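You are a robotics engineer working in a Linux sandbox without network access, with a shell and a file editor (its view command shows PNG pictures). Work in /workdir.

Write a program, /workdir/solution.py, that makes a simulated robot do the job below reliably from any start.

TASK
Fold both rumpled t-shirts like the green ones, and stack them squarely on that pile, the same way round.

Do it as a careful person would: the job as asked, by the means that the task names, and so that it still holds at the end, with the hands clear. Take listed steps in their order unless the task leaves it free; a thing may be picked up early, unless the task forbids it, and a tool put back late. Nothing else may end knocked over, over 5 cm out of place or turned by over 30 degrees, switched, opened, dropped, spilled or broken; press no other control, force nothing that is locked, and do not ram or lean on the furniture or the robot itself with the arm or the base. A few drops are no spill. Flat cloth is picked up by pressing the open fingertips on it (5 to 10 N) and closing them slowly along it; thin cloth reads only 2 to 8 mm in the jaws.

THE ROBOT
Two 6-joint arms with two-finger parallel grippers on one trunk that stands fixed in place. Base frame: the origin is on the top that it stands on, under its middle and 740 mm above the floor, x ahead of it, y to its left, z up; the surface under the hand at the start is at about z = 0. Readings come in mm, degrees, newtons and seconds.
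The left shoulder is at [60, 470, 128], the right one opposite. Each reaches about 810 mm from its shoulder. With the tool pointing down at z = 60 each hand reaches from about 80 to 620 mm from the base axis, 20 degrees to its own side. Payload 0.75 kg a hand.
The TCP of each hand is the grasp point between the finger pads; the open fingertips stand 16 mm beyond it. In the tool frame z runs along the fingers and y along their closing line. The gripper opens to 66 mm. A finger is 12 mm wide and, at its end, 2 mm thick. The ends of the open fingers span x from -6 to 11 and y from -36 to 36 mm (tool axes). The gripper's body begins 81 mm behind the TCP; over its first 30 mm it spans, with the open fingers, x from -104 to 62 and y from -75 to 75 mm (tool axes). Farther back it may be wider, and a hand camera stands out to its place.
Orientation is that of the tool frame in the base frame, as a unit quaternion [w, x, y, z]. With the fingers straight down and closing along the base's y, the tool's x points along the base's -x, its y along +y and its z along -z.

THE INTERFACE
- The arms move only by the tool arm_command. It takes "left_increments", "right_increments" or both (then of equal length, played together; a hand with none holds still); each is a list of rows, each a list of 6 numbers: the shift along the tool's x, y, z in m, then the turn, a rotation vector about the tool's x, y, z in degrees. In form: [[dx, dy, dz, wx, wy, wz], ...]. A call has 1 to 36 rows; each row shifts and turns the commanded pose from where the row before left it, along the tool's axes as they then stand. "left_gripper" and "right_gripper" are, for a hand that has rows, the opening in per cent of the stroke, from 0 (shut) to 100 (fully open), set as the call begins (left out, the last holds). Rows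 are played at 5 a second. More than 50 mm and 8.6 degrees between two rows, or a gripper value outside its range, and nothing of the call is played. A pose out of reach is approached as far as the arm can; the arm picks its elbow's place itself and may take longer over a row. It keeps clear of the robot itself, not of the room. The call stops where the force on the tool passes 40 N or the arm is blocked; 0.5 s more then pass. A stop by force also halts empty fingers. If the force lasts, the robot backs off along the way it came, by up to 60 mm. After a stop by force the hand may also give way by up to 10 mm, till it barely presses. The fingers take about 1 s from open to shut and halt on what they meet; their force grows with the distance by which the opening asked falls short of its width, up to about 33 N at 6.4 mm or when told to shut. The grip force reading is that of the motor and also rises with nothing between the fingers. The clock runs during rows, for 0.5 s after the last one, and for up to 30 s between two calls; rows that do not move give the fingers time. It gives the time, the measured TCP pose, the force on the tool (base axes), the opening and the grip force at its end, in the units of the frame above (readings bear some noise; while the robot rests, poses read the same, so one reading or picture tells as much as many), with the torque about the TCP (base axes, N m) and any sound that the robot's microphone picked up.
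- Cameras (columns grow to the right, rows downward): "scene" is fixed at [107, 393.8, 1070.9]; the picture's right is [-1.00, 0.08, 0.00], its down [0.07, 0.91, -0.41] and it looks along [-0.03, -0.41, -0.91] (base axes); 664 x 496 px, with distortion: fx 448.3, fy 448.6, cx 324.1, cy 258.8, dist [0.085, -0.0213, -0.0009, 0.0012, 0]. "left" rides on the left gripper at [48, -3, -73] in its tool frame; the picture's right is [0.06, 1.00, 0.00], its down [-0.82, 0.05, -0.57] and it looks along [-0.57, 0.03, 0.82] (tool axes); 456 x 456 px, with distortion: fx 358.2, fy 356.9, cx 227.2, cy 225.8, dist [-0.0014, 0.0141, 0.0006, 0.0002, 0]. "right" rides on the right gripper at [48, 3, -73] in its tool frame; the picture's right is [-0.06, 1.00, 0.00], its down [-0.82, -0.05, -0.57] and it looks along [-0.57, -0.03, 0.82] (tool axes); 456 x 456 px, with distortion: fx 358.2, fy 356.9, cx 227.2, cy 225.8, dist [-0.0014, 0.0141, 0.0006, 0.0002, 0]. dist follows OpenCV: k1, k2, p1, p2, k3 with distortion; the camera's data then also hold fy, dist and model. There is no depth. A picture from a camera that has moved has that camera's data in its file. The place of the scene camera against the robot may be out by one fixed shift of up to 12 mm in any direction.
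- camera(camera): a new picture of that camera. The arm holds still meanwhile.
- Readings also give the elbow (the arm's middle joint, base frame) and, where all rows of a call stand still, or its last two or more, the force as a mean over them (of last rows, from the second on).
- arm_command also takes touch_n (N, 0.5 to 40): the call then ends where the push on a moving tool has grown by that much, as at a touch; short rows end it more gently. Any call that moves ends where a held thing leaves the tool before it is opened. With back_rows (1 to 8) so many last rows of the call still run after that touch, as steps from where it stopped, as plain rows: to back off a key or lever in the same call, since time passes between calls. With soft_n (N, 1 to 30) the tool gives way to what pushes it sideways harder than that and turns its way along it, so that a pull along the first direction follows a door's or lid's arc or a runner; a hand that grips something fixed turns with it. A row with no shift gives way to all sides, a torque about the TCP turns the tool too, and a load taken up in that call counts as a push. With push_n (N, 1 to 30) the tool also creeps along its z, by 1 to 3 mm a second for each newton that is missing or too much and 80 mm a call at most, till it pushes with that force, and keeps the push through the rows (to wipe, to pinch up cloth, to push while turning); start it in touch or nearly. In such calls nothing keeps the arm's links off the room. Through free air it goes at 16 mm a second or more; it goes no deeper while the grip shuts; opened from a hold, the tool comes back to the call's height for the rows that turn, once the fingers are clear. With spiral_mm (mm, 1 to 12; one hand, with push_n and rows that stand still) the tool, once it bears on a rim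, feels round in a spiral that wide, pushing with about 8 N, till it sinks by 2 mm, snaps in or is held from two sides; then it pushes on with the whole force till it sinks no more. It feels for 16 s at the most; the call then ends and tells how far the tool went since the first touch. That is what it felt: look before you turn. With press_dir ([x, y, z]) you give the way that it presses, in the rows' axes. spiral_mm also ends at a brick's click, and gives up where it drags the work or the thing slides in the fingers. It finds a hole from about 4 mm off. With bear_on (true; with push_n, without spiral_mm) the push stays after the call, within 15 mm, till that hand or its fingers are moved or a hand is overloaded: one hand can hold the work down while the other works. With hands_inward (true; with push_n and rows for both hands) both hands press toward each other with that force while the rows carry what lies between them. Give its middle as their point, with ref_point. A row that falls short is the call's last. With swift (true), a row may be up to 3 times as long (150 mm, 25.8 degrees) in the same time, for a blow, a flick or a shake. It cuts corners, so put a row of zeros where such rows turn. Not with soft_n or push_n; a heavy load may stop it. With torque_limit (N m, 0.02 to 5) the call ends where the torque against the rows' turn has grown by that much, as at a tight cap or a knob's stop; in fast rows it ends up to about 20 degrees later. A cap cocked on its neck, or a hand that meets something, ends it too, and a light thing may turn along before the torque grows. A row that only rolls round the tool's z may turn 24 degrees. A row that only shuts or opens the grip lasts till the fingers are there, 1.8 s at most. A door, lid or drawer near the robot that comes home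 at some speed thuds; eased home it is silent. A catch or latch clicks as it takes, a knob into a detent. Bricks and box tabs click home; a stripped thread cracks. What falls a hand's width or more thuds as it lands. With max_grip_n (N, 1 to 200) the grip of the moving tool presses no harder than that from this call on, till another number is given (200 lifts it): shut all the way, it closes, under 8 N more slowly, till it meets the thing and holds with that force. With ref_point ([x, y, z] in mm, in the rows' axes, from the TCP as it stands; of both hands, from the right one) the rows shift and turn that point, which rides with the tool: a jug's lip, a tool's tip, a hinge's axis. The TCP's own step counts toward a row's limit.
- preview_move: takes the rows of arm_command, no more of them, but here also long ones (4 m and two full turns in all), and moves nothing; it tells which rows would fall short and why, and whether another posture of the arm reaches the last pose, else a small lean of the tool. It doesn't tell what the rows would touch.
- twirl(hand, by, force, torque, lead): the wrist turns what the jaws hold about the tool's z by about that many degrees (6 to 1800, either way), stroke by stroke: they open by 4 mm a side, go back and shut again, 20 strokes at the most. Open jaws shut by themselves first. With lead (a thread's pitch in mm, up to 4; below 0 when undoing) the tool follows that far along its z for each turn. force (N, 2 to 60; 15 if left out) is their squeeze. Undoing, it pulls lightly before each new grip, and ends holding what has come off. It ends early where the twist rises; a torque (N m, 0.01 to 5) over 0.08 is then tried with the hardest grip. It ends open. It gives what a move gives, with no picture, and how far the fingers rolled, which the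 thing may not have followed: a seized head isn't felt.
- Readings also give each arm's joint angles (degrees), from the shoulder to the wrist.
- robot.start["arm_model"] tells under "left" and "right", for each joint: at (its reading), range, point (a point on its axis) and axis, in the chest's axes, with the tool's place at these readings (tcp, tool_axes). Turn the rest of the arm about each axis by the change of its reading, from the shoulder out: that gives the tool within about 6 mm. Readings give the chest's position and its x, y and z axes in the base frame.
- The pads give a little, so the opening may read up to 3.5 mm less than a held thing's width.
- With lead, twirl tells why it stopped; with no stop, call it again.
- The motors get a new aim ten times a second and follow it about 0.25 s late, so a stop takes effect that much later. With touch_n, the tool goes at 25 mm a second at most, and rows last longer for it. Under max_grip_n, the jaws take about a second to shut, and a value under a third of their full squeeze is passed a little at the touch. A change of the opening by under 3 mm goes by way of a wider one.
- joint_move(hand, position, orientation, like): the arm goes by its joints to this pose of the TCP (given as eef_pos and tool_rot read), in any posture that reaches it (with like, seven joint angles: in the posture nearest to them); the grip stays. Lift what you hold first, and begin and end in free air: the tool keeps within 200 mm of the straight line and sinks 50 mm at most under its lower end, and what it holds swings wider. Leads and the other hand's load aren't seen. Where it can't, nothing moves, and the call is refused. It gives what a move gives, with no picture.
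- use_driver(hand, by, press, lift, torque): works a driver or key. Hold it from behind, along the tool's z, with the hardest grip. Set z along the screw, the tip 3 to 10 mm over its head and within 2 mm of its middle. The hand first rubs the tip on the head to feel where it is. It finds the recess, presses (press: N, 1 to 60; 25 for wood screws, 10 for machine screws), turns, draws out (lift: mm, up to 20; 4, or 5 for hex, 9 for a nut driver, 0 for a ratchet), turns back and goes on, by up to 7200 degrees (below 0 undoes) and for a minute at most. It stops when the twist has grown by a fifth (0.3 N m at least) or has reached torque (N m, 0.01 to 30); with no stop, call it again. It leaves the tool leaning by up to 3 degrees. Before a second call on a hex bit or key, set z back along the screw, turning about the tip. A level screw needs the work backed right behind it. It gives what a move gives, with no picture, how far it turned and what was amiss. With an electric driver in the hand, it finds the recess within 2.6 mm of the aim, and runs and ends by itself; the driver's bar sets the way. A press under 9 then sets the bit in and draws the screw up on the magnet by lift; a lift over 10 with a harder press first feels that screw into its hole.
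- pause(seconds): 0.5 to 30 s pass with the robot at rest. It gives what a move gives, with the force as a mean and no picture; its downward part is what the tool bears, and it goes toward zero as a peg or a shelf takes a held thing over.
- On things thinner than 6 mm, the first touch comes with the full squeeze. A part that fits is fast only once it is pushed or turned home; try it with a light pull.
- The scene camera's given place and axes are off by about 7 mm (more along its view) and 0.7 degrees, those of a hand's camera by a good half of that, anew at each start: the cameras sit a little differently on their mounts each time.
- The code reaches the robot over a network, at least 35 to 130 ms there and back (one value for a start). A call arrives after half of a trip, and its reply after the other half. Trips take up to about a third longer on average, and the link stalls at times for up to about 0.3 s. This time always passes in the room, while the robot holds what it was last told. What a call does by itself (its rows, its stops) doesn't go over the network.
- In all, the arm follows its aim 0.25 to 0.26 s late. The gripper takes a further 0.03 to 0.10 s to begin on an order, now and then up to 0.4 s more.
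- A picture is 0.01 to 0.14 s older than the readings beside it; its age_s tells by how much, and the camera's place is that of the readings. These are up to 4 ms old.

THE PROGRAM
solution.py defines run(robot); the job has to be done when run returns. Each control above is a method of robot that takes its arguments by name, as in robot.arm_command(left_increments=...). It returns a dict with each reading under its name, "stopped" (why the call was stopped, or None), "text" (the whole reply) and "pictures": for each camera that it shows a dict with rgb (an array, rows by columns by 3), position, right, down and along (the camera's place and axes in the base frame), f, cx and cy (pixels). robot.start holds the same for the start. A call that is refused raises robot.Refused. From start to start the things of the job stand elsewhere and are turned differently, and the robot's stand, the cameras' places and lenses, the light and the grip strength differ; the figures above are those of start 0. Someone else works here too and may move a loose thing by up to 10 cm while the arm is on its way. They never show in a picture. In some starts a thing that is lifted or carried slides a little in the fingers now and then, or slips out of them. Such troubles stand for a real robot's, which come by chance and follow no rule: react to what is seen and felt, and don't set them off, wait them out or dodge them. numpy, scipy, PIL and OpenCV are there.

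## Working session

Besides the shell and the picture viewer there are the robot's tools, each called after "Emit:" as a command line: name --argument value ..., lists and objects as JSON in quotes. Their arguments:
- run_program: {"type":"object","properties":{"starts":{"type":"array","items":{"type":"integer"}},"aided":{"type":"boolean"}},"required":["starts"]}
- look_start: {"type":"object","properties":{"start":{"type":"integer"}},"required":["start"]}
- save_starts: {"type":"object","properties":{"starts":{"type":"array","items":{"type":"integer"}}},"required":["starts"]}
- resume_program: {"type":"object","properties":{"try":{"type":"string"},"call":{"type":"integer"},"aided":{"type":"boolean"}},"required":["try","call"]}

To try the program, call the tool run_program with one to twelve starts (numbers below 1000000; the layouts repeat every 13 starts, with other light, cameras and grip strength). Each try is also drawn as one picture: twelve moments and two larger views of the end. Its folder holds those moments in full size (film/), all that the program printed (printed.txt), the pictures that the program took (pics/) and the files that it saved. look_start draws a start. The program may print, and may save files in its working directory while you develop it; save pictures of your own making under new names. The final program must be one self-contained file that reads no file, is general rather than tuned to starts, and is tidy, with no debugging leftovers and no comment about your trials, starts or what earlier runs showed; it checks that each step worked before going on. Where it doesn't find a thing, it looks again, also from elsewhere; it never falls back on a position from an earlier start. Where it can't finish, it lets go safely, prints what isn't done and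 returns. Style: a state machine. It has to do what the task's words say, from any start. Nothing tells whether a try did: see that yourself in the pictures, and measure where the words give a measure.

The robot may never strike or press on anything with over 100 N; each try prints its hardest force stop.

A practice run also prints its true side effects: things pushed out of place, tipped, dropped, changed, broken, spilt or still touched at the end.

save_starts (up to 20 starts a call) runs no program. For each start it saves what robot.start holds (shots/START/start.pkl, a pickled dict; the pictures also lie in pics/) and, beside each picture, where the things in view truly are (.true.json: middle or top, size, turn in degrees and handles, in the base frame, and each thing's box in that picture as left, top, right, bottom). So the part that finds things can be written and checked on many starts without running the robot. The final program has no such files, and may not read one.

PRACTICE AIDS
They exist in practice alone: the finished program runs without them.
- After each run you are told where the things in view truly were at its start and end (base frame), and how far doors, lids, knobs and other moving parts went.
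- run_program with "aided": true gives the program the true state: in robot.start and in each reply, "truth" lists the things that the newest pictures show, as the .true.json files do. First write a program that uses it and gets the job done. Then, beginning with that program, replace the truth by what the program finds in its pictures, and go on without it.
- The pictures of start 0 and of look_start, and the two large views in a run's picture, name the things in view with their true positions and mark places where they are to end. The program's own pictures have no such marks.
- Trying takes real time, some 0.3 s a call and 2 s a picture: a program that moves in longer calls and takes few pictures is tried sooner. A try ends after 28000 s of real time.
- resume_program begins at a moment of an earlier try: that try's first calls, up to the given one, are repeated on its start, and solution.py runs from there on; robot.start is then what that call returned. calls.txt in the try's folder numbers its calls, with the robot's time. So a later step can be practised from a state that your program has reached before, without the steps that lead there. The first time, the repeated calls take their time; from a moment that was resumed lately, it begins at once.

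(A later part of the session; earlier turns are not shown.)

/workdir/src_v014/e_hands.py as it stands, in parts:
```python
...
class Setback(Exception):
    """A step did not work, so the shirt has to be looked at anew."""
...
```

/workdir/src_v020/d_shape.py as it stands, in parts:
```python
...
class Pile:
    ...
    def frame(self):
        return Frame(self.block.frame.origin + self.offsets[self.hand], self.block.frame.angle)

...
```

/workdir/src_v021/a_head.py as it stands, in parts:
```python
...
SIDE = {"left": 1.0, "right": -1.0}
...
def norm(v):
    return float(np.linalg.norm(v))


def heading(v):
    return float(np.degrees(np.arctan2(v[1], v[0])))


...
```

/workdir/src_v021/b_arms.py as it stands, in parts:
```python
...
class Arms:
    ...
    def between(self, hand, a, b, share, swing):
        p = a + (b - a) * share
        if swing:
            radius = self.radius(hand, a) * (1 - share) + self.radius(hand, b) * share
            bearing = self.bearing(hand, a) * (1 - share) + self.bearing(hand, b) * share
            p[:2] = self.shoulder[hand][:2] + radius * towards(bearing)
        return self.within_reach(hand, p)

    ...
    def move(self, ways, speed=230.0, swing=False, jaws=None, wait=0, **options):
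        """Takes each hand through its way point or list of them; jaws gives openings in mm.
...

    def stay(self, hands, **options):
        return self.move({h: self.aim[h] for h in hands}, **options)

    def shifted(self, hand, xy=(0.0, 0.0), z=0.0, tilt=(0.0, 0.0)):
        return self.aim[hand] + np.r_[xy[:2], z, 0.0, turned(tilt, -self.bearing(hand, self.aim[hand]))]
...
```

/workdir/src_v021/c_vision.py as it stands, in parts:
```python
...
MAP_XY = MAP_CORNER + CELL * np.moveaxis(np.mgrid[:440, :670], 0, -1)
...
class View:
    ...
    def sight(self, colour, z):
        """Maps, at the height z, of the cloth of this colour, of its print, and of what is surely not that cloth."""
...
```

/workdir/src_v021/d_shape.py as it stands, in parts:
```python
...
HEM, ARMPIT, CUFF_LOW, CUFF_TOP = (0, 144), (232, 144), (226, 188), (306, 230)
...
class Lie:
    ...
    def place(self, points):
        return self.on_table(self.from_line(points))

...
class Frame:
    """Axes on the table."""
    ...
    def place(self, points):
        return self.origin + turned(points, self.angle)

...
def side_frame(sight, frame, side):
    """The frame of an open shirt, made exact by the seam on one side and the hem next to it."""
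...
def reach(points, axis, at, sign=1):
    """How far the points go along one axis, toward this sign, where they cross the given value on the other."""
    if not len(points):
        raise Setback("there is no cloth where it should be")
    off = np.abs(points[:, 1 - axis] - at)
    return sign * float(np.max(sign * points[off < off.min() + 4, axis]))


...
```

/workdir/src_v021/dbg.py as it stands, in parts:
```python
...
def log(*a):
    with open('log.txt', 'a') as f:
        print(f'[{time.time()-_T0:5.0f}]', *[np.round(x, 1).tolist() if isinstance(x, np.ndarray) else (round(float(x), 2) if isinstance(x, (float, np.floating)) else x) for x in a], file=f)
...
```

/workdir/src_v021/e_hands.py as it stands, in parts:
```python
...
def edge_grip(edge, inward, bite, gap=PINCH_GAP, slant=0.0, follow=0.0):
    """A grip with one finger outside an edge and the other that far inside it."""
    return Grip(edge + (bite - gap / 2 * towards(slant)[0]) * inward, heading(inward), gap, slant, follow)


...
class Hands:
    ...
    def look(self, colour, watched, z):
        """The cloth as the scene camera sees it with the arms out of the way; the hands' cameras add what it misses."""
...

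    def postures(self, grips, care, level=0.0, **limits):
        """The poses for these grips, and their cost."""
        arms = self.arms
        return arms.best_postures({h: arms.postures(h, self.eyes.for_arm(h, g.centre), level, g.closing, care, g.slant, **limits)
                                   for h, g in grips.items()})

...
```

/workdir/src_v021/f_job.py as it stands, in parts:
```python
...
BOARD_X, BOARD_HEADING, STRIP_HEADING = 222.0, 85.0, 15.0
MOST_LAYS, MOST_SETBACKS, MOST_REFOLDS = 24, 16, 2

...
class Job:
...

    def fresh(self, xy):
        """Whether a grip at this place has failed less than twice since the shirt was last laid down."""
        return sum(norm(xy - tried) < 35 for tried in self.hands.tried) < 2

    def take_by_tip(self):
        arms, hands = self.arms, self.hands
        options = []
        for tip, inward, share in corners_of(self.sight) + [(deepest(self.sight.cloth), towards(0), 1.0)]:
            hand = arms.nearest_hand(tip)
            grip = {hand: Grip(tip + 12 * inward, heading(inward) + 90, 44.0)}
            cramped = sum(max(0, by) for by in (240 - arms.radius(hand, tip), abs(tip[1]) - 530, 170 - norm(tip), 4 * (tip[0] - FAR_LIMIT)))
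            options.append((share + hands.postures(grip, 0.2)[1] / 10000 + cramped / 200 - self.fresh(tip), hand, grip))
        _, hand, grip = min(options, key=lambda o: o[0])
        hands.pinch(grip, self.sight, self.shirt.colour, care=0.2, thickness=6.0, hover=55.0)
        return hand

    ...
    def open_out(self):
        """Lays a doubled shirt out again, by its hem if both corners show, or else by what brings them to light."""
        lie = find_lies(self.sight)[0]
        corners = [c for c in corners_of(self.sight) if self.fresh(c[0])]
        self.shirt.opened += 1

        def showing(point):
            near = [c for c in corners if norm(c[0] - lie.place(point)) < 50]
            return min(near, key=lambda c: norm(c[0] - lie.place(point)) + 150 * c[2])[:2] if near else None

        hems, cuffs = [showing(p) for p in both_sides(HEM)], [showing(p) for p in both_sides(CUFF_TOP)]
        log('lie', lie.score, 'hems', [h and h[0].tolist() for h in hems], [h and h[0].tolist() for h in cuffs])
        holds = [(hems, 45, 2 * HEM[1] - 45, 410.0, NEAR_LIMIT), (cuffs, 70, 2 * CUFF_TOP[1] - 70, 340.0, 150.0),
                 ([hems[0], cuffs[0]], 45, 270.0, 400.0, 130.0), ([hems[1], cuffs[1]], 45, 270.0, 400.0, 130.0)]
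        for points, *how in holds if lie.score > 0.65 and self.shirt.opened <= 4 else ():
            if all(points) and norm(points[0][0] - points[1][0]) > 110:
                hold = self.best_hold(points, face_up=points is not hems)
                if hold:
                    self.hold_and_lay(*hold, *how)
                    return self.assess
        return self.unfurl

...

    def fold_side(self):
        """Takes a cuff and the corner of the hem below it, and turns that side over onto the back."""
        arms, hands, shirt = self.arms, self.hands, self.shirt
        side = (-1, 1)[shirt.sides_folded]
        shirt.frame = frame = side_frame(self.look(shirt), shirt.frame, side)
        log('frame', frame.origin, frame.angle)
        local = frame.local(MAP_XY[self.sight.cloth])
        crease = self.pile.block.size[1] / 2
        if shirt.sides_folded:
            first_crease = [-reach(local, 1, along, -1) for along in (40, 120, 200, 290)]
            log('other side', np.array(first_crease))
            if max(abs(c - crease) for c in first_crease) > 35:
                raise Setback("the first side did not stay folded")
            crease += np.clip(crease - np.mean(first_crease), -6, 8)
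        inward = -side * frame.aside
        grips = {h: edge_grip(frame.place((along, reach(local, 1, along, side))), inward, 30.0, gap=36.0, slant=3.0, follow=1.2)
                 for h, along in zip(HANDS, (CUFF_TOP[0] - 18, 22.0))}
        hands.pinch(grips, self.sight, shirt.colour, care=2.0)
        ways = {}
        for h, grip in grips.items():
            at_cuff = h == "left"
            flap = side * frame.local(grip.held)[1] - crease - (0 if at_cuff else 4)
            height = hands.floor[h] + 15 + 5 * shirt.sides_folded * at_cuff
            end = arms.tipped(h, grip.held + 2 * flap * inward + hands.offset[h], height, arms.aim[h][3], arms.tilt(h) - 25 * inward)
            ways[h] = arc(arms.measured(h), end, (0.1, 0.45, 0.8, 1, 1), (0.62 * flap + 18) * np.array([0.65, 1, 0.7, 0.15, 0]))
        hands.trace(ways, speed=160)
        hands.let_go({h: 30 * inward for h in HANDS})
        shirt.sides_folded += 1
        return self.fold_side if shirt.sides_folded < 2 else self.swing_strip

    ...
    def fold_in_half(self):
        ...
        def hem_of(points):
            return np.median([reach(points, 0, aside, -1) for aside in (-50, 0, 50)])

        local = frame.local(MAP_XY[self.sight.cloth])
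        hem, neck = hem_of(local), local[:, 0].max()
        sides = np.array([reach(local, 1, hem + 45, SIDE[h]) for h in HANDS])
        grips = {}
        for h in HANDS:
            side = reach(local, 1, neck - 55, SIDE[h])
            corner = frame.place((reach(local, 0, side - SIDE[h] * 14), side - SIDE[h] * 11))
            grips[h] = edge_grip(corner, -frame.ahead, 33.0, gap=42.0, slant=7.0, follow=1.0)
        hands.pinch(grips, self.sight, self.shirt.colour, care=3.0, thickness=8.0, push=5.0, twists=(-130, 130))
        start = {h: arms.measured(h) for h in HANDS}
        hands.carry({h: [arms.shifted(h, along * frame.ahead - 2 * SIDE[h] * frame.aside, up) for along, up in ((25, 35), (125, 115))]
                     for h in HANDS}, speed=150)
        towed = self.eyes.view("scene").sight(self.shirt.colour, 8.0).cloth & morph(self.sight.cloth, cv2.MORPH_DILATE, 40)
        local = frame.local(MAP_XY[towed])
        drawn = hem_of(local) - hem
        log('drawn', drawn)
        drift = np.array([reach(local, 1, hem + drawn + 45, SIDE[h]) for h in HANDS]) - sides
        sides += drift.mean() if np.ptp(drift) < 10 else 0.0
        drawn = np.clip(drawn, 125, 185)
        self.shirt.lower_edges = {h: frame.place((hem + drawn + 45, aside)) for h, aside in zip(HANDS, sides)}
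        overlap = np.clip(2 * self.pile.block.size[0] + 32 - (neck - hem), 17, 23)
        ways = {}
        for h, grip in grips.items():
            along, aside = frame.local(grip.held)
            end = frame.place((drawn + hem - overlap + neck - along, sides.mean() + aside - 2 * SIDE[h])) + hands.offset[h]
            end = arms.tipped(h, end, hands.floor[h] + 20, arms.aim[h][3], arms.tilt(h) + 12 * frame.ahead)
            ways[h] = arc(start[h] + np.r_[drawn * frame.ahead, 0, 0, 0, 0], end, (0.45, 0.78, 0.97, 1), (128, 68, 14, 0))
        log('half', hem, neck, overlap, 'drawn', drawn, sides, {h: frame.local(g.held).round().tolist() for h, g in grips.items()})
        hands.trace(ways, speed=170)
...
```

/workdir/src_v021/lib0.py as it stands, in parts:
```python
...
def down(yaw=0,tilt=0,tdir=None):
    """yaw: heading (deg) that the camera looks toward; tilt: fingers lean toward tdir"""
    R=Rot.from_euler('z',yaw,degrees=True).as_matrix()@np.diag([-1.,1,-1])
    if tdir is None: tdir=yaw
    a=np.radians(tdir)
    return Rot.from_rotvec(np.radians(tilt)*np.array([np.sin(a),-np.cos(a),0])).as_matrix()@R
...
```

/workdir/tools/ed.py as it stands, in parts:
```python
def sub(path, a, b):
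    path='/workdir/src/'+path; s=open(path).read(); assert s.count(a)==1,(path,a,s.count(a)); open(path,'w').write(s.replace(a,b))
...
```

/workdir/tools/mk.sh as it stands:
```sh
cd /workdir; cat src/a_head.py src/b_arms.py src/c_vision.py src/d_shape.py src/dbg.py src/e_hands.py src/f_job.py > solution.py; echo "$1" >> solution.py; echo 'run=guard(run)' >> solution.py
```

```bash
cd /workdir; cat > /tmp/e.py <<'E'
exec(open('/workdir/tools/ed.py').read())
between('f_job.py','    def fold_side(self):','        grips = {h: edge_grip(frame.place((along, reach(local, 1, along, side)))','''    def crease(self, frame, local, side):
        """The line, from the hem to the cuff, along which this side is folded. The second goes by where the first came to lie."""
        half, ends = self.pile.block.size[1] / 2, (HEM[0], CUFF_TOP[0])
        # The cloth takes a fold a little farther out than planned at the hem, and farther in at the sleeve.
        wider = np.array([4.0, 7.0])
        if side > 0:
            stations = (40, 120, 200, 290)
            first = np.array([reach(local, 1, along, -1) for along in stations]) + half
            log('other side', first)
            if np.abs(first).max() > 38:
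                raise Setback("the first side did not stay folded")
            wider = np.clip(np.polyval(np.polyfit(stations, first, 1), ends) + (-7, 4), -14, 13)
        start, end = frame.place(np.c_[ends, side * (half + wider)])
        log('crease', wider)
        return Frame(start, heading(end - start))

    def fold_side(self):
        """Takes a cuff and the corner of the hem below it, and turns that side over onto the back."""
        arms, hands, shirt = self.arms, self.hands, self.shirt
        side = (-1, 1)[shirt.sides_folded]
        shirt.frame = frame = side_frame(self.look(shirt), shirt.frame, side)
        log('frame', frame.origin, frame.angle)
        local = frame.local(MAP_XY[self.sight.cloth])
        crease = self.crease(frame, local, side)
        inward = -side * crease.aside
''')
sub('f_job.py','''            at_cuff = h == "left"
            flap = side * frame.local(grip.held)[1] - crease - (0 if at_cuff else 4)
            height = hands.floor[h] + 15 + 5 * shirt.sides_folded * at_cuff
''','''            flap = side * crease.local(grip.held)[1]
            height = hands.floor[h] + (20 if shirt.sides_folded and h == "left" else 15)
''')
sub('f_job.py','''    def fresh(self, xy):
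        """Whether a grip at this place has failed less than twice since the shirt was last laid down."""
        return sum(norm(xy - tried) < 35 for tried in self.hands.tried) < 2

''','')
sub('f_job.py','- self.fresh(tip), hand','+ (hands.tries_at(tip) > 1), hand')
sub('f_job.py','if self.fresh(c[0])]','if self.hands.tries_at(c[0]) < 2]')
sub('e_hands.py','''    def postures(self, grips, care''','''    def tries_at(self, xy):
        """How often a grip at this place has been tried since the shirt was last laid down."""
        return sum(norm(xy - tried) < 35 for tried in self.tried)

    def postures(self, grips, care''')
sub('f_job.py','''            side = reach(local, 1, neck - 55, SIDE[h])
            corner = frame.place((reach(local, 0, side - SIDE[h] * 14), side - SIDE[h] * 11))
''','''            side = reach(local, 1, neck - 55, SIDE[h])
            side -= SIDE[h] * (13 + 4 * hands.tries_at(frame.place((neck - 25, side)))) + 2
            corner = frame.place((reach(local, 0, side - SIDE[h] * 3), side))
''')
sub('f_job.py','np.clip(2 * self.pile.block.size[0] + 32 - (neck - hem), 17, 23)','np.clip(2 * self.pile.block.size[0] + 43 - (neck - hem), 28, 34)')
sub('f_job.py','MOST_REFOLDS = 24, 16, 2','MOST_REFOLDS = 28, 18, 3')
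sub('b_arms.py','''    def stay(self, hands, **options):
        return self.move({h: self.aim[h] for h in hands}, **options)

''','')
E
python /tmp/e.py; grep -n "fresh\|\.stay" src/[a-f]_*.py; sh tools/mk.sh "LIMIT=2;MAXCLOCK=800;P=dict(peeks=dict(stack=1))"; cat /tmp/m3.py; python /tmp/m3.py 2>&1 | tail -30
```

```text
import sys;sys.path.insert(0,'/workdir/tools')
from mock import *
G,r,J,go=setup(7,13)
fs=sorted(glob.glob('/workdir/runs/007_start7/rec/*scene.pkl'));r.load(fs[0])
for s in 'survey measure_pile next_shirt'.split(): go(s)
J.pile.block=G['Block'](G['filled']([np.array([[256,208],[444,208],[444,380],[256,380]])]),180);J.pile.offsets={h:np.zeros(2) for h in ("left","right")};J.pile.green_top=float(sys.argv[1]) if len(sys.argv)>1 else 36;J.flaw=lambda *a,**k:None;J.pile.layers=[(G["GREEN"],J.pile.block)];J.pile.follow=lambda *b:0
B=G['Frame']((222,-197),85)
for F in (G['Frame']((440,-47),182),G['Frame']((65,-55),0),B):
  for up in (0,1):
    r.load(fs[0]);r.draw(F.place(G['PATTERN']),(150,140,40));J.shirt.colour=J.waiting[0].colour;go('assess')
    if up: J.sight.face_up=True
    go('spread');os.system('grep "] pinch " log.txt|tail -1')
F=B
r.load(fs[0]);r.draw(F.place(G['PATTERN']),(150,140,40));go('assess');go('fold_side')
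r.load(fs[0]);r.draw(F.place(np.maximum(G['PATTERN'],[-9,-88])),(150,140,40));go('fold_side')
S=np.array([[0,90],[365,90],[385,50],[385,-50],[365,-90],[0,-90]])
r.load(fs[0]);r.draw(F.place(S),(150,140,40));go('swing_strip')
r.load(fs[0]);r.draw(J.shirt.frame.place(S-[190,0]),(150,140,40));go('fold_in_half')
r.load(fs[0]);r.draw(J.shirt.frame.place([[-150,88],[42,88],[42,-88],[-150,-88]]),(150,140,40));go("check_pile");go("aim_at_pile");go('stack')
J.shirt.colour=G['GREEN'];go('check_stack')
J.setbacks.append((J.stack,G['Setback']('x')));J.arms.stay(['left'],jaws={'left':0});go('recover')
print(len(list(J.hands.hand_views())))
go('finish')
assess -> spread sim 0 cpu 0.4
fold_side -> fold_side sim 19 cpu 1.3
fold_side -> swing_strip sim 21 cpu 1.7
swing_strip -> fold_in_half sim 16 cpu 1.6
   WARN clear 7 strain 0 twist 119 roll 23 {'left': [475.0, 28.0, 115.0, -75.0, 16.0, -10.0], 'right': [510.0, -112.0, 116.0, -75.0, 9.0, 21.0]}
   WARN clear 7 strain 0 twist 119 roll 23 {'left': [475.0, 28.0, 115.0, -75.0, 16.0, -10.0], 'right': [510.0, -112.0, 116.0, -75.0, 9.0, 21.0]}
   WARN clear 6 strain 0 twist 121 roll 20 {'left': [332.0, -8.0, 137.0, -75.0, 9.0, -2.0], 'right': [367.0, -152.0, 137.0, -75.0, 10.0, 15.0]}
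   WARN clear 6 strain 0 twist 121 roll 20 {'left': [332.0, -8.0, 137.0, -75.0, 9.0, -2.0], 'right': [367.0, -152.0, 137.0, -75.0, 10.0, 15.0]}
   WARN clear 6 strain 0 twist 130 roll 18 {'left': [227.0, -36.0, 84.0, -75.0, 10.0, 4.0], 'right': [262.0, -181.0, 84.0, -75.0, 16.0, 11.0]}
   WARN clear 6 strain 0 twist 130 roll 18 {'left': [227.0, -36.0, 84.0, -75.0, 10.0, 4.0], 'right': [262.0, -181.0, 84.0, -75.0, 16.0, 11.0]}
   WARN clear -4 strain 0 twist 147 roll 16 {'left': [111.0, -67.0, 95.0, -75.0, 10.0, 7.0], 'right': [146.0, -213.0, 97.0, -75.0, 1.0, 9.0]}
   WARN clear -4 strain 0 twist 147 roll 16 {'left': [111.0, -67.0, 95.0, -75.0, 10.0, 7.0], 'right': [146.0, -213.0, 97.0, -75.0, 1.0, 9.0]}
fold_in_half -> check_pile sim 24 cpu 2.2
check_pile -> aim_at_pile sim 3 cpu 0.3
aim_at_pile -> stack sim 5 cpu 0.5
   WARN clear 15 strain 9 twist 75 roll 22 {'left': [368.0, 333.0, 243.0, 0.0, 9.0, -21.0], 'right': [360.0, 251.0, 243.0, -0.0, 79.0, 0.0]}
   WARN clear 15 strain 9 twist 75 roll 22 {'left': [368.0, 333.0, 243.0, 0.0, 9.0, -21.0], 'right': [360.0, 251.0, 243.0, -0.0, 79.0, 0.0]}
   WARN clear 48 strain 15 twist 66 roll 22 {'left': [424.0, 333.0, 215.0, 0.0, 8.0, -21.0], 'right': [412.0, 243.0, 215.0, -0.0, 81.0, -0.0]}
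   WARN clear 48 strain 15 twist 66 roll 22 {'left': [424.0, 333.0, 215.0, 0.0, 8.0, -21.0], 'right': [412.0, 243.0, 215.0, -0.0, 81.0, -0.0]}
   WARN clear 47 strain 15 twist 65 roll 23 {'left': [405.0, 333.0, 153.0, 0.0, 8.0, -21.0], 'right': [397.0, 250.0, 152.0, -0.0, 75.0, -0.0]}
   WARN clear 47 strain 15 twist 65 roll 23 {'left': [405.0, 333.0, 153.0, 0.0, 8.0, -21.0], 'right': [397.0, 250.0, 152.0, -0.0, 75.0, -0.0]}
   WARN clear 47 strain 7 twist 68 roll 24 {'left': [361.0, 334.0, 118.0, 0.0, 9.0, -21.0], 'right': [353.0, 250.0, 118.0, -0.0, 68.0, -0.0]}
   WARN clear 47 strain 9 twist 68 roll 24 {'left': [361.0, 334.0, 118.0, 0.0, 9.0, -21.0], 'right': [353.0, 250.0, 118.0, -0.0, 68.0, -0.0]}
stack -> check_stack sim 36 cpu 2.2
check_stack -> assess sim 5 cpu 0.4
Traceback (most recent call last):
  File "/tmp/m3.py", line 21, in <module>
    J.setbacks.append((J.stack,G['Setback']('x')));J.arms.stay(['left'],jaws={'left':0});go('recover')
                                                   ^^^^^^^^^^^
AttributeError: 'Arms' object has no attribute 'stay'
```

```bash
cd /workdir; sed -i "s/J.arms.stay(\['left'\],jaws={'left':0})/J.arms.move({'left':J.arms.aim['left']},jaws={'left':0})/" /tmp/m3.py; cp /tmp/m3.py tools/m3.py; python /tmp/m3.py 2>&1 | tail -4; grep -h "crease\|other side" /tmp/*start*/log.txt | tail -4; cp -r src src_v022; df -h /workdir | tail -1
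```

```text
check_stack -> assess sim 5 cpu 0.5
recover -> stack sim 5 cpu 0.2
8
finish -> None sim 1 cpu 0.1
[   17] crease [4.0, 7.0]
[   18] other side [-1.1, -0.2, 0.6, -1.3]
[   18] crease [-7.5, 3.5]
/dev/vda        252G   13G   69G  16% /
```

Emit:
run_program --starts '[84,85,86,87,88,89,90,91,92,93,94,95]' --aided true

```text
start 84: the program ran to its end; ended at 810 s after 582 calls; force stops 0; side effects: none; picture: runs/022_start84/film.png
truly, at the start (base frame, mm): yellow t-shirt middle [303.0, -458.0, 22.0], its own corners (two of the hem, then the upper outer ends) [[337.0, -441.0, 6.0], [355.0, -454.0, 2.0], [289.0, -403.0, 3.0], [369.0, -514.0, 1.0]], the middle of its top edge [258.0, -470.0, 4.0], 25% lying open; blue t-shirt middle [86.0, 204.0, 22.0], its own corners (two of the hem, then the upper outer ends) [[170.0, 183.0, 2.0], [118.0, 282.0, 1.0], [58.0, 287.0, 1.0], [161.0, 109.0, 1.0]], the middle of its top edge [29.0, 226.0, 2.0], 26% lying open; folded green t-shirt middle [350.0, 294.0, 30.0], turned 91.0 degrees; folded green t-shirt middle [344.0, 288.0, 10.0], turned 89.0 degrees
truly, at the end (base frame, mm): yellow t-shirt middle [363.0, 294.0, 81.0], its own corners (two of the hem, then the upper outer ends) [[332.0, 264.0, 67.0], [280.0, 343.0, 65.0], [391.0, 280.0, 75.0], [342.0, 324.0, 79.0]], the middle of its top edge [283.0, 291.0, 50.0], 26% lying open; blue t-shirt middle [360.0, 292.0, 53.0], its own corners (two of the hem, then the upper outer ends) [[274.0, 263.0, 52.0], [268.0, 327.0, 48.0], [390.0, 319.0, 45.0], [371.0, 246.0, 53.0]], the middle of its top edge [274.0, 296.0, 48.0], 26% lying open; folded green t-shirt middle [348.0, 295.0, 30.0], turned 91.0 degrees; folded green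 t-shirt middle [342.0, 290.0, 10.0], turned 88.0 degrees

start 85: the program ran to its end; ended at 809 s after 552 calls; force stops 0; side effects: none; picture: runs/022_start85/film.png
truly, at the start (base frame, mm): yellow t-shirt middle [319.0, -372.0, 22.0], its own corners (two of the hem, then the upper outer ends) [[351.0, -351.0, 6.0], [370.0, -361.0, 2.0], [297.0, -320.0, 3.0], [393.0, -418.0, 1.0]], the middle of its top edge [277.0, -391.0, 4.0], 25% lying open; blue t-shirt middle [73.0, 216.0, 22.0], its own corners (two of the hem, then the upper outer ends) [[157.0, 193.0, 2.0], [106.0, 293.0, 1.0], [46.0, 300.0, 1.0], [147.0, 120.0, 1.0]], the middle of its top edge [16.0, 239.0, 2.0], 26% lying open; folded green t-shirt middle [350.0, 294.0, 30.0], turned 91.0 degrees; folded green t-shirt middle [344.0, 289.0, 10.0], turned 89.0 degrees
truly, at the end (base frame, mm): yellow t-shirt middle [371.0, -467.0, 19.0], its own corners (two of the hem, then the upper outer ends) [[391.0, -457.0, 8.0], [402.0, -458.0, 2.0], [318.0, -351.0, 9.0], [444.0, -485.0, 1.0]], the middle of its top edge [300.0, -488.0, 6.0], 26% lying open; blue t-shirt middle [278.0, -83.0, 14.0], its own corners (two of the hem, then the upper outer ends) [[190.0, -162.0, 29.0], [189.0, -77.0, 16.0], [303.0, -83.0, 5.0], [252.0, -56.0, 12.0]], the middle of its top edge [203.0, -100.0, 11.0], 27% lying open; folded green t-shirt middle [349.0, 294.0, 30.0], turned 91.0 degrees; folded green t-shirt middle [343.0, 289.0, 10.0], turned 88.0 degrees
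Not done: only 0 of the 2 shirts folded and stacked.

start 86: the program ran to its end; ended at 805 s after 529 calls; force stops 1, the hardest at 40 N; side effects: none; picture: runs/022_start86/film.png
truly, at the start (base frame, mm): yellow t-shirt middle [277.0, -397.0, 22.0], its own corners (two of the hem, then the upper outer ends) [[314.0, -388.0, 6.0], [328.0, -405.0, 2.0], [274.0, -341.0, 3.0], [330.0, -466.0, 1.0]], the middle of its top edge [231.0, -400.0, 4.0], 25% lying open; blue t-shirt middle [83.0, 235.0, 22.0], its own corners (two of the hem, then the upper outer ends) [[169.0, 243.0, 2.0], [88.0, 319.0, 1.0], [29.0, 305.0, 1.0], [185.0, 170.0, 1.0]], the middle of its top edge [22.0, 237.0, 2.0], 26% lying open; folded green t-shirt middle [350.0, 294.0, 30.0], turned 91.0 degrees; folded green t-shirt middle [344.0, 289.0, 10.0], turned 89.0 degrees; red plug middle [292.0, -698.0, 7.0], turned 0.0 degrees; grey plug middle [433.0, -705.0, 6.0], turned 0.0 degrees; black plug middle [339.0, -740.0, 6.0], turned 0.0 degrees; blue plug middle [386.0, -730.0, 7.0], turned 0.0 degrees
truly, at the end (base frame, mm): yellow t-shirt middle [358.0, -463.0, 21.0], its own corners (two of the hem, then the upper outer ends) [[385.0, -447.0, 11.0], [396.0, -464.0, 2.0], [354.0, -390.0, 3.0], [398.0, -516.0, 1.0]], the middle of its top edge [294.0, -456.0, 4.0], 26% lying open; blue t-shirt middle [223.0, 14.0, 6.0], its own corners (two of the hem, then the upper outer ends) [[255.0, -179.0, 17.0], [113.0, -149.0, 2.0], [80.0, 136.0, 8.0], [232.0, 90.0, 18.0]], the middle of its top edge [258.0, 184.0, 2.0], 73% lying open; folded green t-shirt middle [348.0, 294.0, 30.0], turned 92.0 degrees; folded green t-shirt middle [342.0, 289.0,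 10.0], turned 89.0 degrees; grey plug middle [433.0, -705.0, 6.0], turned 0.0 degrees; red plug middle [292.0, -698.0, 7.0], turned 0.0 degrees; blue plug middle [386.0, -730.0, 7.0], turned 0.0 degrees; black plug middle [339.0, -740.0, 6.0], turned 0.0 degrees
Not done: only 0 of the 2 shirts folded and stacked.

start 87: the program ran to its end; ended at 809 s after 513 calls; force stops 0; side effects: none; picture: runs/022_start87/film.png
truly, at the start (base frame, mm): yellow t-shirt middle [324.0, -480.0, 22.0], its own corners (two of the hem, then the upper outer ends) [[358.0, -464.0, 6.0], [376.0, -477.0, 2.0], [310.0, -425.0, 3.0], [390.0, -536.0, 1.0]], the middle of its top edge [279.0, -492.0, 4.0], 25% lying open; blue t-shirt middle [92.0, 243.0, 22.0], its own corners (two of the hem, then the upper outer ends) [[178.0, 228.0, 2.0], [118.0, 323.0, 1.0], [58.0, 324.0, 1.0], [174.0, 154.0, 1.0]], the middle of its top edge [33.0, 260.0, 2.0], 26% lying open; folded green t-shirt middle [350.0, 294.0, 30.0], turned 91.0 degrees; folded green t-shirt middle [344.0, 289.0, 10.0], turned 89.0 degrees; red plug middle [292.0, -698.0, 7.0], turned 0.0 degrees; grey plug middle [433.0, -705.0, 6.0], turned 0.0 degrees; blue plug middle [386.0, -730.0, 7.0], turned 0.0 degrees
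truly, at the end (base frame, mm): yellow t-shirt middle [324.0, -480.0, 22.0], its own corners (two of the hem, then the upper outer ends) [[358.0, -464.0, 6.0], [376.0, -477.0, 2.0], [310.0, -425.0, 3.0], [390.0, -536.0, 1.0]], the middle of its top edge [279.0, -492.0, 4.0], 25% lying open; blue t-shirt middle [286.0, -95.0, 14.0], its own corners (two of the hem, then the upper outer ends) [[208.0, -142.0, 10.0], [188.0, -79.0, 14.0], [279.0, -75.0, 5.0], [297.0, -157.0, 9.0]], the middle of its top edge [199.0, -112.0, 8.0], 27% lying open; folded green t-shirt middle [348.0, 293.0, 30.0], turned 91.0 degrees; folded green t-shirt middle [342.0, 288.0, 10.0], turned 88.0 degrees; grey plug middle [433.0, -705.0, 6.0], turned 0.0 degrees; blue plug middle [386.0, -730.0, 7.0], turned 0.0 degrees; black plug middle [339.0, -740.0, 6.0], turned 0.0 degrees
Not done: only 0 of the 2 shirts folded and stacked.

start 88: the program ran to its end; ended at 836 s after 549 calls; force stops 0; side effects: none; picture: runs/022_start88/film.png
truly, at the start (base frame, mm): yellow t-shirt middle [341.0, -380.0, 22.0], its own corners (two of the hem, then the upper outer ends) [[376.0, -366.0, 6.0], [393.0, -380.0, 2.0], [330.0, -325.0, 3.0], [403.0, -441.0, 1.0]], the middle of its top edge [296.0, -389.0, 4.0], 25% lying open; blue t-shirt middle [36.0, 263.0, 22.0], its own corners (two of the hem, then the upper outer ends) [[119.0, 289.0, 2.0], [22.0, 347.0, 1.0], [-32.0, 320.0, 1.0], [149.0, 222.0, 1.0]], the middle of its top edge [-25.0, 252.0, 2.0], 25% lying open; folded green t-shirt middle [350.0, 294.0, 30.0], turned 91.0 degrees; folded green t-shirt middle [344.0, 288.0, 10.0], turned 89.0 degrees; red plug middle [292.0, -699.0, 7.0], turned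 0.0 degrees
truly, at the end (base frame, mm): yellow t-shirt middle [353.0, 298.0, 78.0], its own corners (two of the hem, then the upper outer ends) [[268.0, 269.0, 58.0], [268.0, 327.0, 75.0], [398.0, 303.0, 69.0], [321.0, 323.0, 70.0]], the middle of its top edge [267.0, 310.0, 66.0], 25% lying open; blue t-shirt middle [352.0, 289.0, 52.0], its own corners (two of the hem, then the upper outer ends) [[266.0, 273.0, 49.0], [278.0, 338.0, 48.0], [369.0, 271.0, 45.0], [327.0, 333.0, 53.0]], the middle of its top edge [258.0, 296.0, 45.0], 27% lying open; folded green t-shirt middle [347.0, 293.0, 30.0], turned 92.0 degrees; folded green t-shirt middle [341.0, 288.0, 10.0], turned 89.0 degrees; grey plug middle [433.0, -706.0, 6.0], turned 0.0 degrees

start 89: the program ran to its end; ended at 560 s after 394 calls; force stops 0; side effects: none; picture: runs/022_start89/film.png
truly, at the start (base frame, mm): yellow t-shirt middle [297.0, -391.0, 22.0], its own corners (two of the hem, then the upper outer ends) [[320.0, -361.0, 6.0], [342.0, -365.0, 2.0], [259.0, -349.0, 3.0], [382.0, -411.0, 1.0]], the middle of its top edge [263.0, -423.0, 4.0], 25% lying open; blue t-shirt middle [40.0, 232.0, 22.0], its own corners (two of the hem, then the upper outer ends) [[125.0, 253.0, 2.0], [32.0, 316.0, 1.0], [-24.0, 292.0, 1.0], [151.0, 184.0, 1.0]], the middle of its top edge [-20.0, 224.0, 2.0], 26% lying open; folded green t-shirt middle [350.0, 294.0, 30.0], turned 91.0 degrees; folded green t-shirt middle [344.0, 288.0, 10.0], turned 89.0 degrees; red plug middle [292.0, -699.0, 7.0], turned 0.0 degrees; blue plug middle [386.0, -731.0, 7.0], turned 0.0 degrees; black plug middle [339.0, -741.0, 6.0], turned 0.0 degrees
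truly, at the end (base frame, mm): yellow t-shirt middle [364.0, 296.0, 79.0], its own corners (two of the hem, then the upper outer ends) [[284.0, 267.0, 58.0], [271.0, 313.0, 66.0], [381.0, 297.0, 68.0], [376.0, 305.0, 87.0]], the middle of its top edge [273.0, 297.0, 62.0], 25% lying open; blue t-shirt middle [352.0, 284.0, 53.0], its own corners (two of the hem, then the upper outer ends) [[269.0, 249.0, 49.0], [273.0, 319.0, 50.0], [394.0, 346.0, 50.0], [320.0, 306.0, 49.0]], the middle of its top edge [263.0, 298.0, 48.0], 27% lying open; folded green t-shirt middle [349.0, 293.0, 30.0], turned 91.0 degrees; folded green t-shirt middle [343.0, 288.0, 10.0], turned 88.0 degrees; grey plug middle [433.0, -706.0, 6.0], turned 0.0 degrees; red plug middle [292.0, -699.0, 7.0], turned 0.0 degrees; blue plug middle [386.0, -731.0, 7.0], turned 0.0 degrees; black plug middle [339.0, -741.0, 6.0], turned 0.0 degrees

start 90: the program ran to its end; ended at 835 s after 591 calls; force stops 0; side effects: none; picture: runs/022_start90/film.png
truly, at the start (base frame, mm): yellow t-shirt middle [340.0, -459.0, 22.0], its own corners (two of the hem, then the upper outer ends) [[365.0, -432.0, 6.0], [387.0, -437.0, 2.0], [306.0, -414.0, 3.0], [422.0, -487.0, 1.0]], the middle of its top edge [303.0, -487.0, 4.0], 25% lying open; blue t-shirt middle [26.0, 257.0, 22.0], its own corners (two of the hem, then the upper outer ends) [[108.0, 283.0, 2.0], [12.0, 340.0, 1.0], [-42.0, 313.0, 1.0], [139.0, 216.0, 1.0]], the middle of its top edge [-35.0, 245.0, 2.0], 26% lying open; folded green t-shirt middle [350.0, 294.0, 30.0], turned 91.0 degrees; folded green t-shirt middle [344.0, 288.0, 10.0], turned 89.0 degrees; red plug middle [292.0, -699.0, 7.0], turned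 0.0 degrees
truly, at the end (base frame, mm): yellow t-shirt middle [364.0, 320.0, 78.0], its own corners (two of the hem, then the upper outer ends) [[294.0, 279.0, 63.0], [284.0, 329.0, 72.0], [385.0, 312.0, 72.0], [356.0, 361.0, 89.0]], the middle of its top edge [279.0, 294.0, 74.0], 25% lying open; blue t-shirt middle [352.0, 297.0, 52.0], its own corners (two of the hem, then the upper outer ends) [[263.0, 265.0, 51.0], [286.0, 332.0, 52.0], [347.0, 333.0, 49.0], [333.0, 300.0, 52.0]], the middle of its top edge [266.0, 284.0, 49.0], 27% lying open; folded green t-shirt middle [348.0, 293.0, 30.0], turned 92.0 degrees; folded green t-shirt middle [342.0, 288.0, 10.0], turned 89.0 degrees; grey plug middle [433.0, -706.0, 6.0], turned 0.0 degrees; red plug middle [292.0, -699.0, 7.0], turned 0.0 degrees; blue plug middle [386.0, -731.0, 7.0], turned 0.0 degrees; black plug middle [339.0, -741.0, 6.0], turned 0.0 degrees
Not done: only 1 of the 2 shirts folded and stacked.

start 91: the program ran to its end; ended at 813 s after 526 calls; force stops 0; side effects: none; picture: runs/022_start91/film.png
truly, at the start (base frame, mm): yellow t-shirt middle [265.0, -373.0, 22.0], its own corners (two of the hem, then the upper outer ends) [[300.0, -359.0, 6.0], [317.0, -372.0, 2.0], [253.0, -318.0, 3.0], [328.0, -432.0, 1.0]], the middle of its top edge [220.0, -383.0, 4.0], 25% lying open; blue t-shirt middle [33.0, 242.0, 22.0], its own corners (two of the hem, then the upper outer ends) [[116.0, 265.0, 2.0], [22.0, 325.0, 1.0], [-33.0, 300.0, 1.0], [144.0, 197.0, 1.0]], the middle of its top edge [-28.0, 232.0, 2.0], 25% lying open; folded green t-shirt middle [350.0, 294.0, 30.0], turned 91.0 degrees; folded green t-shirt middle [344.0, 289.0, 10.0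], turned 89.0 degrees
truly, at the end (base frame, mm): yellow t-shirt middle [354.0, -461.0, 19.0], its own corners (two of the hem, then the upper outer ends) [[378.0, -447.0, 12.0], [391.0, -458.0, 2.0], [345.0, -391.0, 4.0], [411.0, -512.0, 1.0]], the middle of its top edge [291.0, -462.0, 5.0], 25% lying open; blue t-shirt middle [259.0, -67.0, 5.0], its own corners (two of the hem, then the upper outer ends) [[47.0, -185.0, 8.0], [277.0, -179.0, 18.0], [507.0, -82.0, 1.0], [102.0, 88.0, 11.0]], the middle of its top edge [334.0, 78.0, 2.0], 80% lying open; folded green t-shirt middle [349.0, 294.0, 30.0], turned 91.0 degrees; folded green t-shirt middle [343.0, 289.0, 10.0], turned 88.0 degrees
Not done: only 0 of the 2 shirts folded and stacked.

start 92: the program ran to its end; ended at 773 s after 554 calls; force stops 0; side effects: none; picture: runs/022_start92/film.png
truly, at the start (base frame, mm): yellow t-shirt middle [287.0, -356.0, 22.0], its own corners (two of the hem, then the upper outer ends) [[317.0, -332.0, 6.0], [337.0, -341.0, 2.0], [261.0, -305.0, 3.0], [363.0, -396.0, 1.0]], the middle of its top edge [246.0, -377.0, 4.0], 25% lying open; blue t-shirt middle [74.0, 215.0, 22.0], its own corners (two of the hem, then the upper outer ends) [[157.0, 189.0, 2.0], [110.0, 291.0, 1.0], [51.0, 300.0, 1.0], [143.0, 116.0, 1.0]], the middle of its top edge [18.0, 240.0, 2.0], 26% lying open; folded green t-shirt middle [350.0, 294.0, 30.0], turned 91.0 degrees; folded green t-shirt middle [344.0, 288.0, 10.0], turned 89.0 degrees; grey plug middle [433.0, -706.0, 6.0], turned 0.0 degrees
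truly, at the end (base frame, mm): yellow t-shirt middle [362.0, 302.0, 79.0], its own corners (two of the hem, then the upper outer ends) [[296.0, 260.0, 61.0], [281.0, 330.0, 74.0], [367.0, 370.0, 84.0], [355.0, 333.0, 90.0]], the middle of its top edge [274.0, 295.0, 58.0], 25% lying open; blue t-shirt middle [355.0, 295.0, 52.0], its own corners (two of the hem, then the upper outer ends) [[261.0, 269.0, 46.0], [273.0, 325.0, 50.0], [359.0, 375.0, 46.0], [347.0, 331.0, 56.0]], the middle of its top edge [265.0, 293.0, 48.0], 26% lying open; folded green t-shirt middle [348.0, 294.0, 30.0], turned 92.0 degrees; folded green t-shirt middle [342.0, 289.0, 10.0], turned 89.0 degrees; grey plug middle [433.0, -706.0, 6.0], turned 0.0 degrees; red plug middle [292.0, -699.0, 7.0], turned 0.0 degrees; blue plug middle [386.0, -731.0, 7.0], turned 0.0 degrees

start 93: the program ran to its end; ended at 727 s after 488 calls; force stops 0; side effects: none; picture: runs/022_start93/film.png
truly, at the start (base frame, mm): yellow t-shirt middle [377.0, -374.0, 22.0], its own corners (two of the hem, then the upper outer ends) [[408.0, -353.0, 6.0], [428.0, -363.0, 2.0], [355.0, -322.0, 3.0], [451.0, -420.0, 1.0]], the middle of its top edge [335.0, -393.0, 4.0], 25% lying open; blue t-shirt middle [82.0, 243.0, 22.0], its own corners (two of the hem, then the upper outer ends) [[167.0, 226.0, 2.0], [110.0, 322.0, 1.0], [49.0, 324.0, 1.0], [163.0, 153.0, 1.0]], the middle of its top edge [24.0, 261.0, 2.0], 25% lying open; folded green t-shirt middle [350.0, 294.0, 30.0], turned 91.0 degrees; folded green t-shirt middle [344.0, 288.0, 10.0], turned 89.0 degrees; red plug middle [292.0, -699.0, 7.0], turned 0.0 degrees; grey plug middle [433.0, -706.0, 6.0], turned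 0.0 degrees; blue plug middle [386.0, -731.0, 7.0], turned 0.0 degrees; black plug middle [339.0, -741.0, 6.0], turned 0.0 degrees
truly, at the end (base frame, mm): yellow t-shirt middle [357.0, 293.0, 79.0], its own corners (two of the hem, then the upper outer ends) [[296.0, 273.0, 82.0], [271.0, 344.0, 73.0], [396.0, 283.0, 73.0], [324.0, 264.0, 82.0]], the middle of its top edge [264.0, 318.0, 65.0], 27% lying open; blue t-shirt middle [351.0, 294.0, 54.0], its own corners (two of the hem, then the upper outer ends) [[288.0, 268.0, 51.0], [270.0, 320.0, 54.0], [391.0, 326.0, 50.0], [337.0, 253.0, 57.0]], the middle of its top edge [270.0, 300.0, 47.0], 24% lying open; folded green t-shirt middle [347.0, 294.0, 30.0], turned 92.0 degrees; folded green t-shirt middle [341.0, 288.0, 10.0], turned 89.0 degrees; red plug middle [292.0, -699.0, 7.0], turned 0.0 degrees; black plug middle [339.0, -741.0, 6.0], turned 0.0 degrees

start 94: the program ran to its end; ended at 636 s after 442 calls; force stops 0; side effects: none; picture: runs/022_start94/film.png
truly, at the start (base frame, mm): yellow t-shirt middle [385.0, -447.0, 22.0], its own corners (two of the hem, then the upper outer ends) [[417.0, -427.0, 6.0], [436.0, -437.0, 2.0], [364.0, -395.0, 3.0], [458.0, -494.0, 1.0]], the middle of its top edge [342.0, -465.0, 4.0], 25% lying open; blue t-shirt middle [88.0, 241.0, 22.0], its own corners (two of the hem, then the upper outer ends) [[175.0, 244.0, 2.0], [97.0, 325.0, 1.0], [38.0, 314.0, 1.0], [186.0, 171.0, 1.0]], the middle of its top edge [27.0, 246.0, 2.0], 25% lying open; folded green t-shirt middle [350.0, 294.0, 30.0], turned 91.0 degrees; folded green t-shirt middle [344.0, 288.0, 10.0], turned 89.0 degrees; red plug middle [292.0, -699.0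, 7.0], turned 0.0 degrees; grey plug middle [433.0, -706.0, 6.0], turned 0.0 degrees; black plug middle [339.0, -741.0, 6.0], turned 0.0 degrees; blue plug middle [386.0, -731.0, 7.0], turned 0.0 degrees
truly, at the end (base frame, mm): yellow t-shirt middle [357.0, 291.0, 78.0], its own corners (two of the hem, then the upper outer ends) [[278.0, 259.0, 64.0], [268.0, 314.0, 63.0], [388.0, 304.0, 75.0], [371.0, 227.0, 85.0]], the middle of its top edge [276.0, 302.0, 68.0], 24% lying open; blue t-shirt middle [356.0, 284.0, 52.0], its own corners (two of the hem, then the upper outer ends) [[256.0, 250.0, 48.0], [268.0, 326.0, 49.0], [377.0, 313.0, 45.0], [380.0, 260.0, 53.0]], the middle of its top edge [268.0, 294.0, 48.0], 28% lying open; folded green t-shirt middle [349.0, 294.0, 30.0], turned 90.0 degrees; folded green t-shirt middle [343.0, 289.0, 10.0], turned 88.0 degrees; grey plug middle [433.0, -706.0, 6.0], turned 0.0 degrees; red plug middle [292.0, -699.0, 7.0], turned 0.0 degrees; blue plug middle [386.0, -731.0, 7.0], turned 0.0 degrees; black plug middle [339.0, -741.0, 6.0], turned 0.0 degrees

start 95: the program ran to its end; ended at 590 s after 424 calls; force stops 0; side effects: none; picture: runs/022_start95/film.png
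truly, at the start (base frame, mm): yellow t-shirt middle [330.0, -370.0, 22.0], its own corners (two of the hem, then the upper outer ends) [[353.0, -340.0, 6.0], [375.0, -343.0, 2.0], [292.0, -329.0, 3.0], [415.0, -389.0, 1.0]], the middle of its top edge [297.0, -402.0, 4.0], 25% lying open; blue t-shirt middle [41.0, 238.0, 22.0], its own corners (two of the hem, then the upper outer ends) [[127.0, 253.0, 2.0], [38.0, 322.0, 1.0], [-19.0, 302.0, 1.0], [148.0, 183.0, 1.0]], the middle of its top edge [-20.0, 234.0, 2.0], 25% lying open; folded green t-shirt middle [350.0, 294.0, 30.0], turned 91.0 degrees; folded green t-shirt middle [344.0, 289.0, 10.0], turned 89.0 degrees; red plug middle [292.0, -698.0, 7.0], turned 0.0 degrees; grey plug middle [433.0, -705.0, 6.0], turned 0.0 degrees; blue plug middle [386.0, -730.0, 7.0], turned 0.0 degrees; black plug middle [339.0, -740.0, 6.0], turned 0.0 degrees
truly, at the end (base frame, mm): yellow t-shirt middle [354.0, 298.0, 81.0], its own corners (two of the hem, then the upper outer ends) [[279.0, 279.0, 56.0], [284.0, 328.0, 76.0], [369.0, 355.0, 75.0], [358.0, 230.0, 80.0]], the middle of its top edge [268.0, 302.0, 53.0], 25% lying open; blue t-shirt middle [366.0, 293.0, 54.0], its own corners (two of the hem, then the upper outer ends) [[284.0, 242.0, 48.0], [292.0, 313.0, 48.0], [401.0, 326.0, 49.0], [385.0, 285.0, 45.0]], the middle of its top edge [275.0, 292.0, 43.0], 26% lying open; folded green t-shirt middle [349.0, 294.0, 30.0], turned 91.0 degrees; folded green t-shirt middle [343.0, 289.0, 10.0], turned 88.0 degrees; grey plug middle [433.0, -705.0, 6.0], turned 0.0 degrees; red plug middle [292.0, -698.0, 7.0], turned 0.0 degrees; blue plug middle [386.0, -730.0, 7.0], turned 0.0 degrees; black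 plug middle [339.0, -740.0, 6.0], turned 0.0 degrees
```

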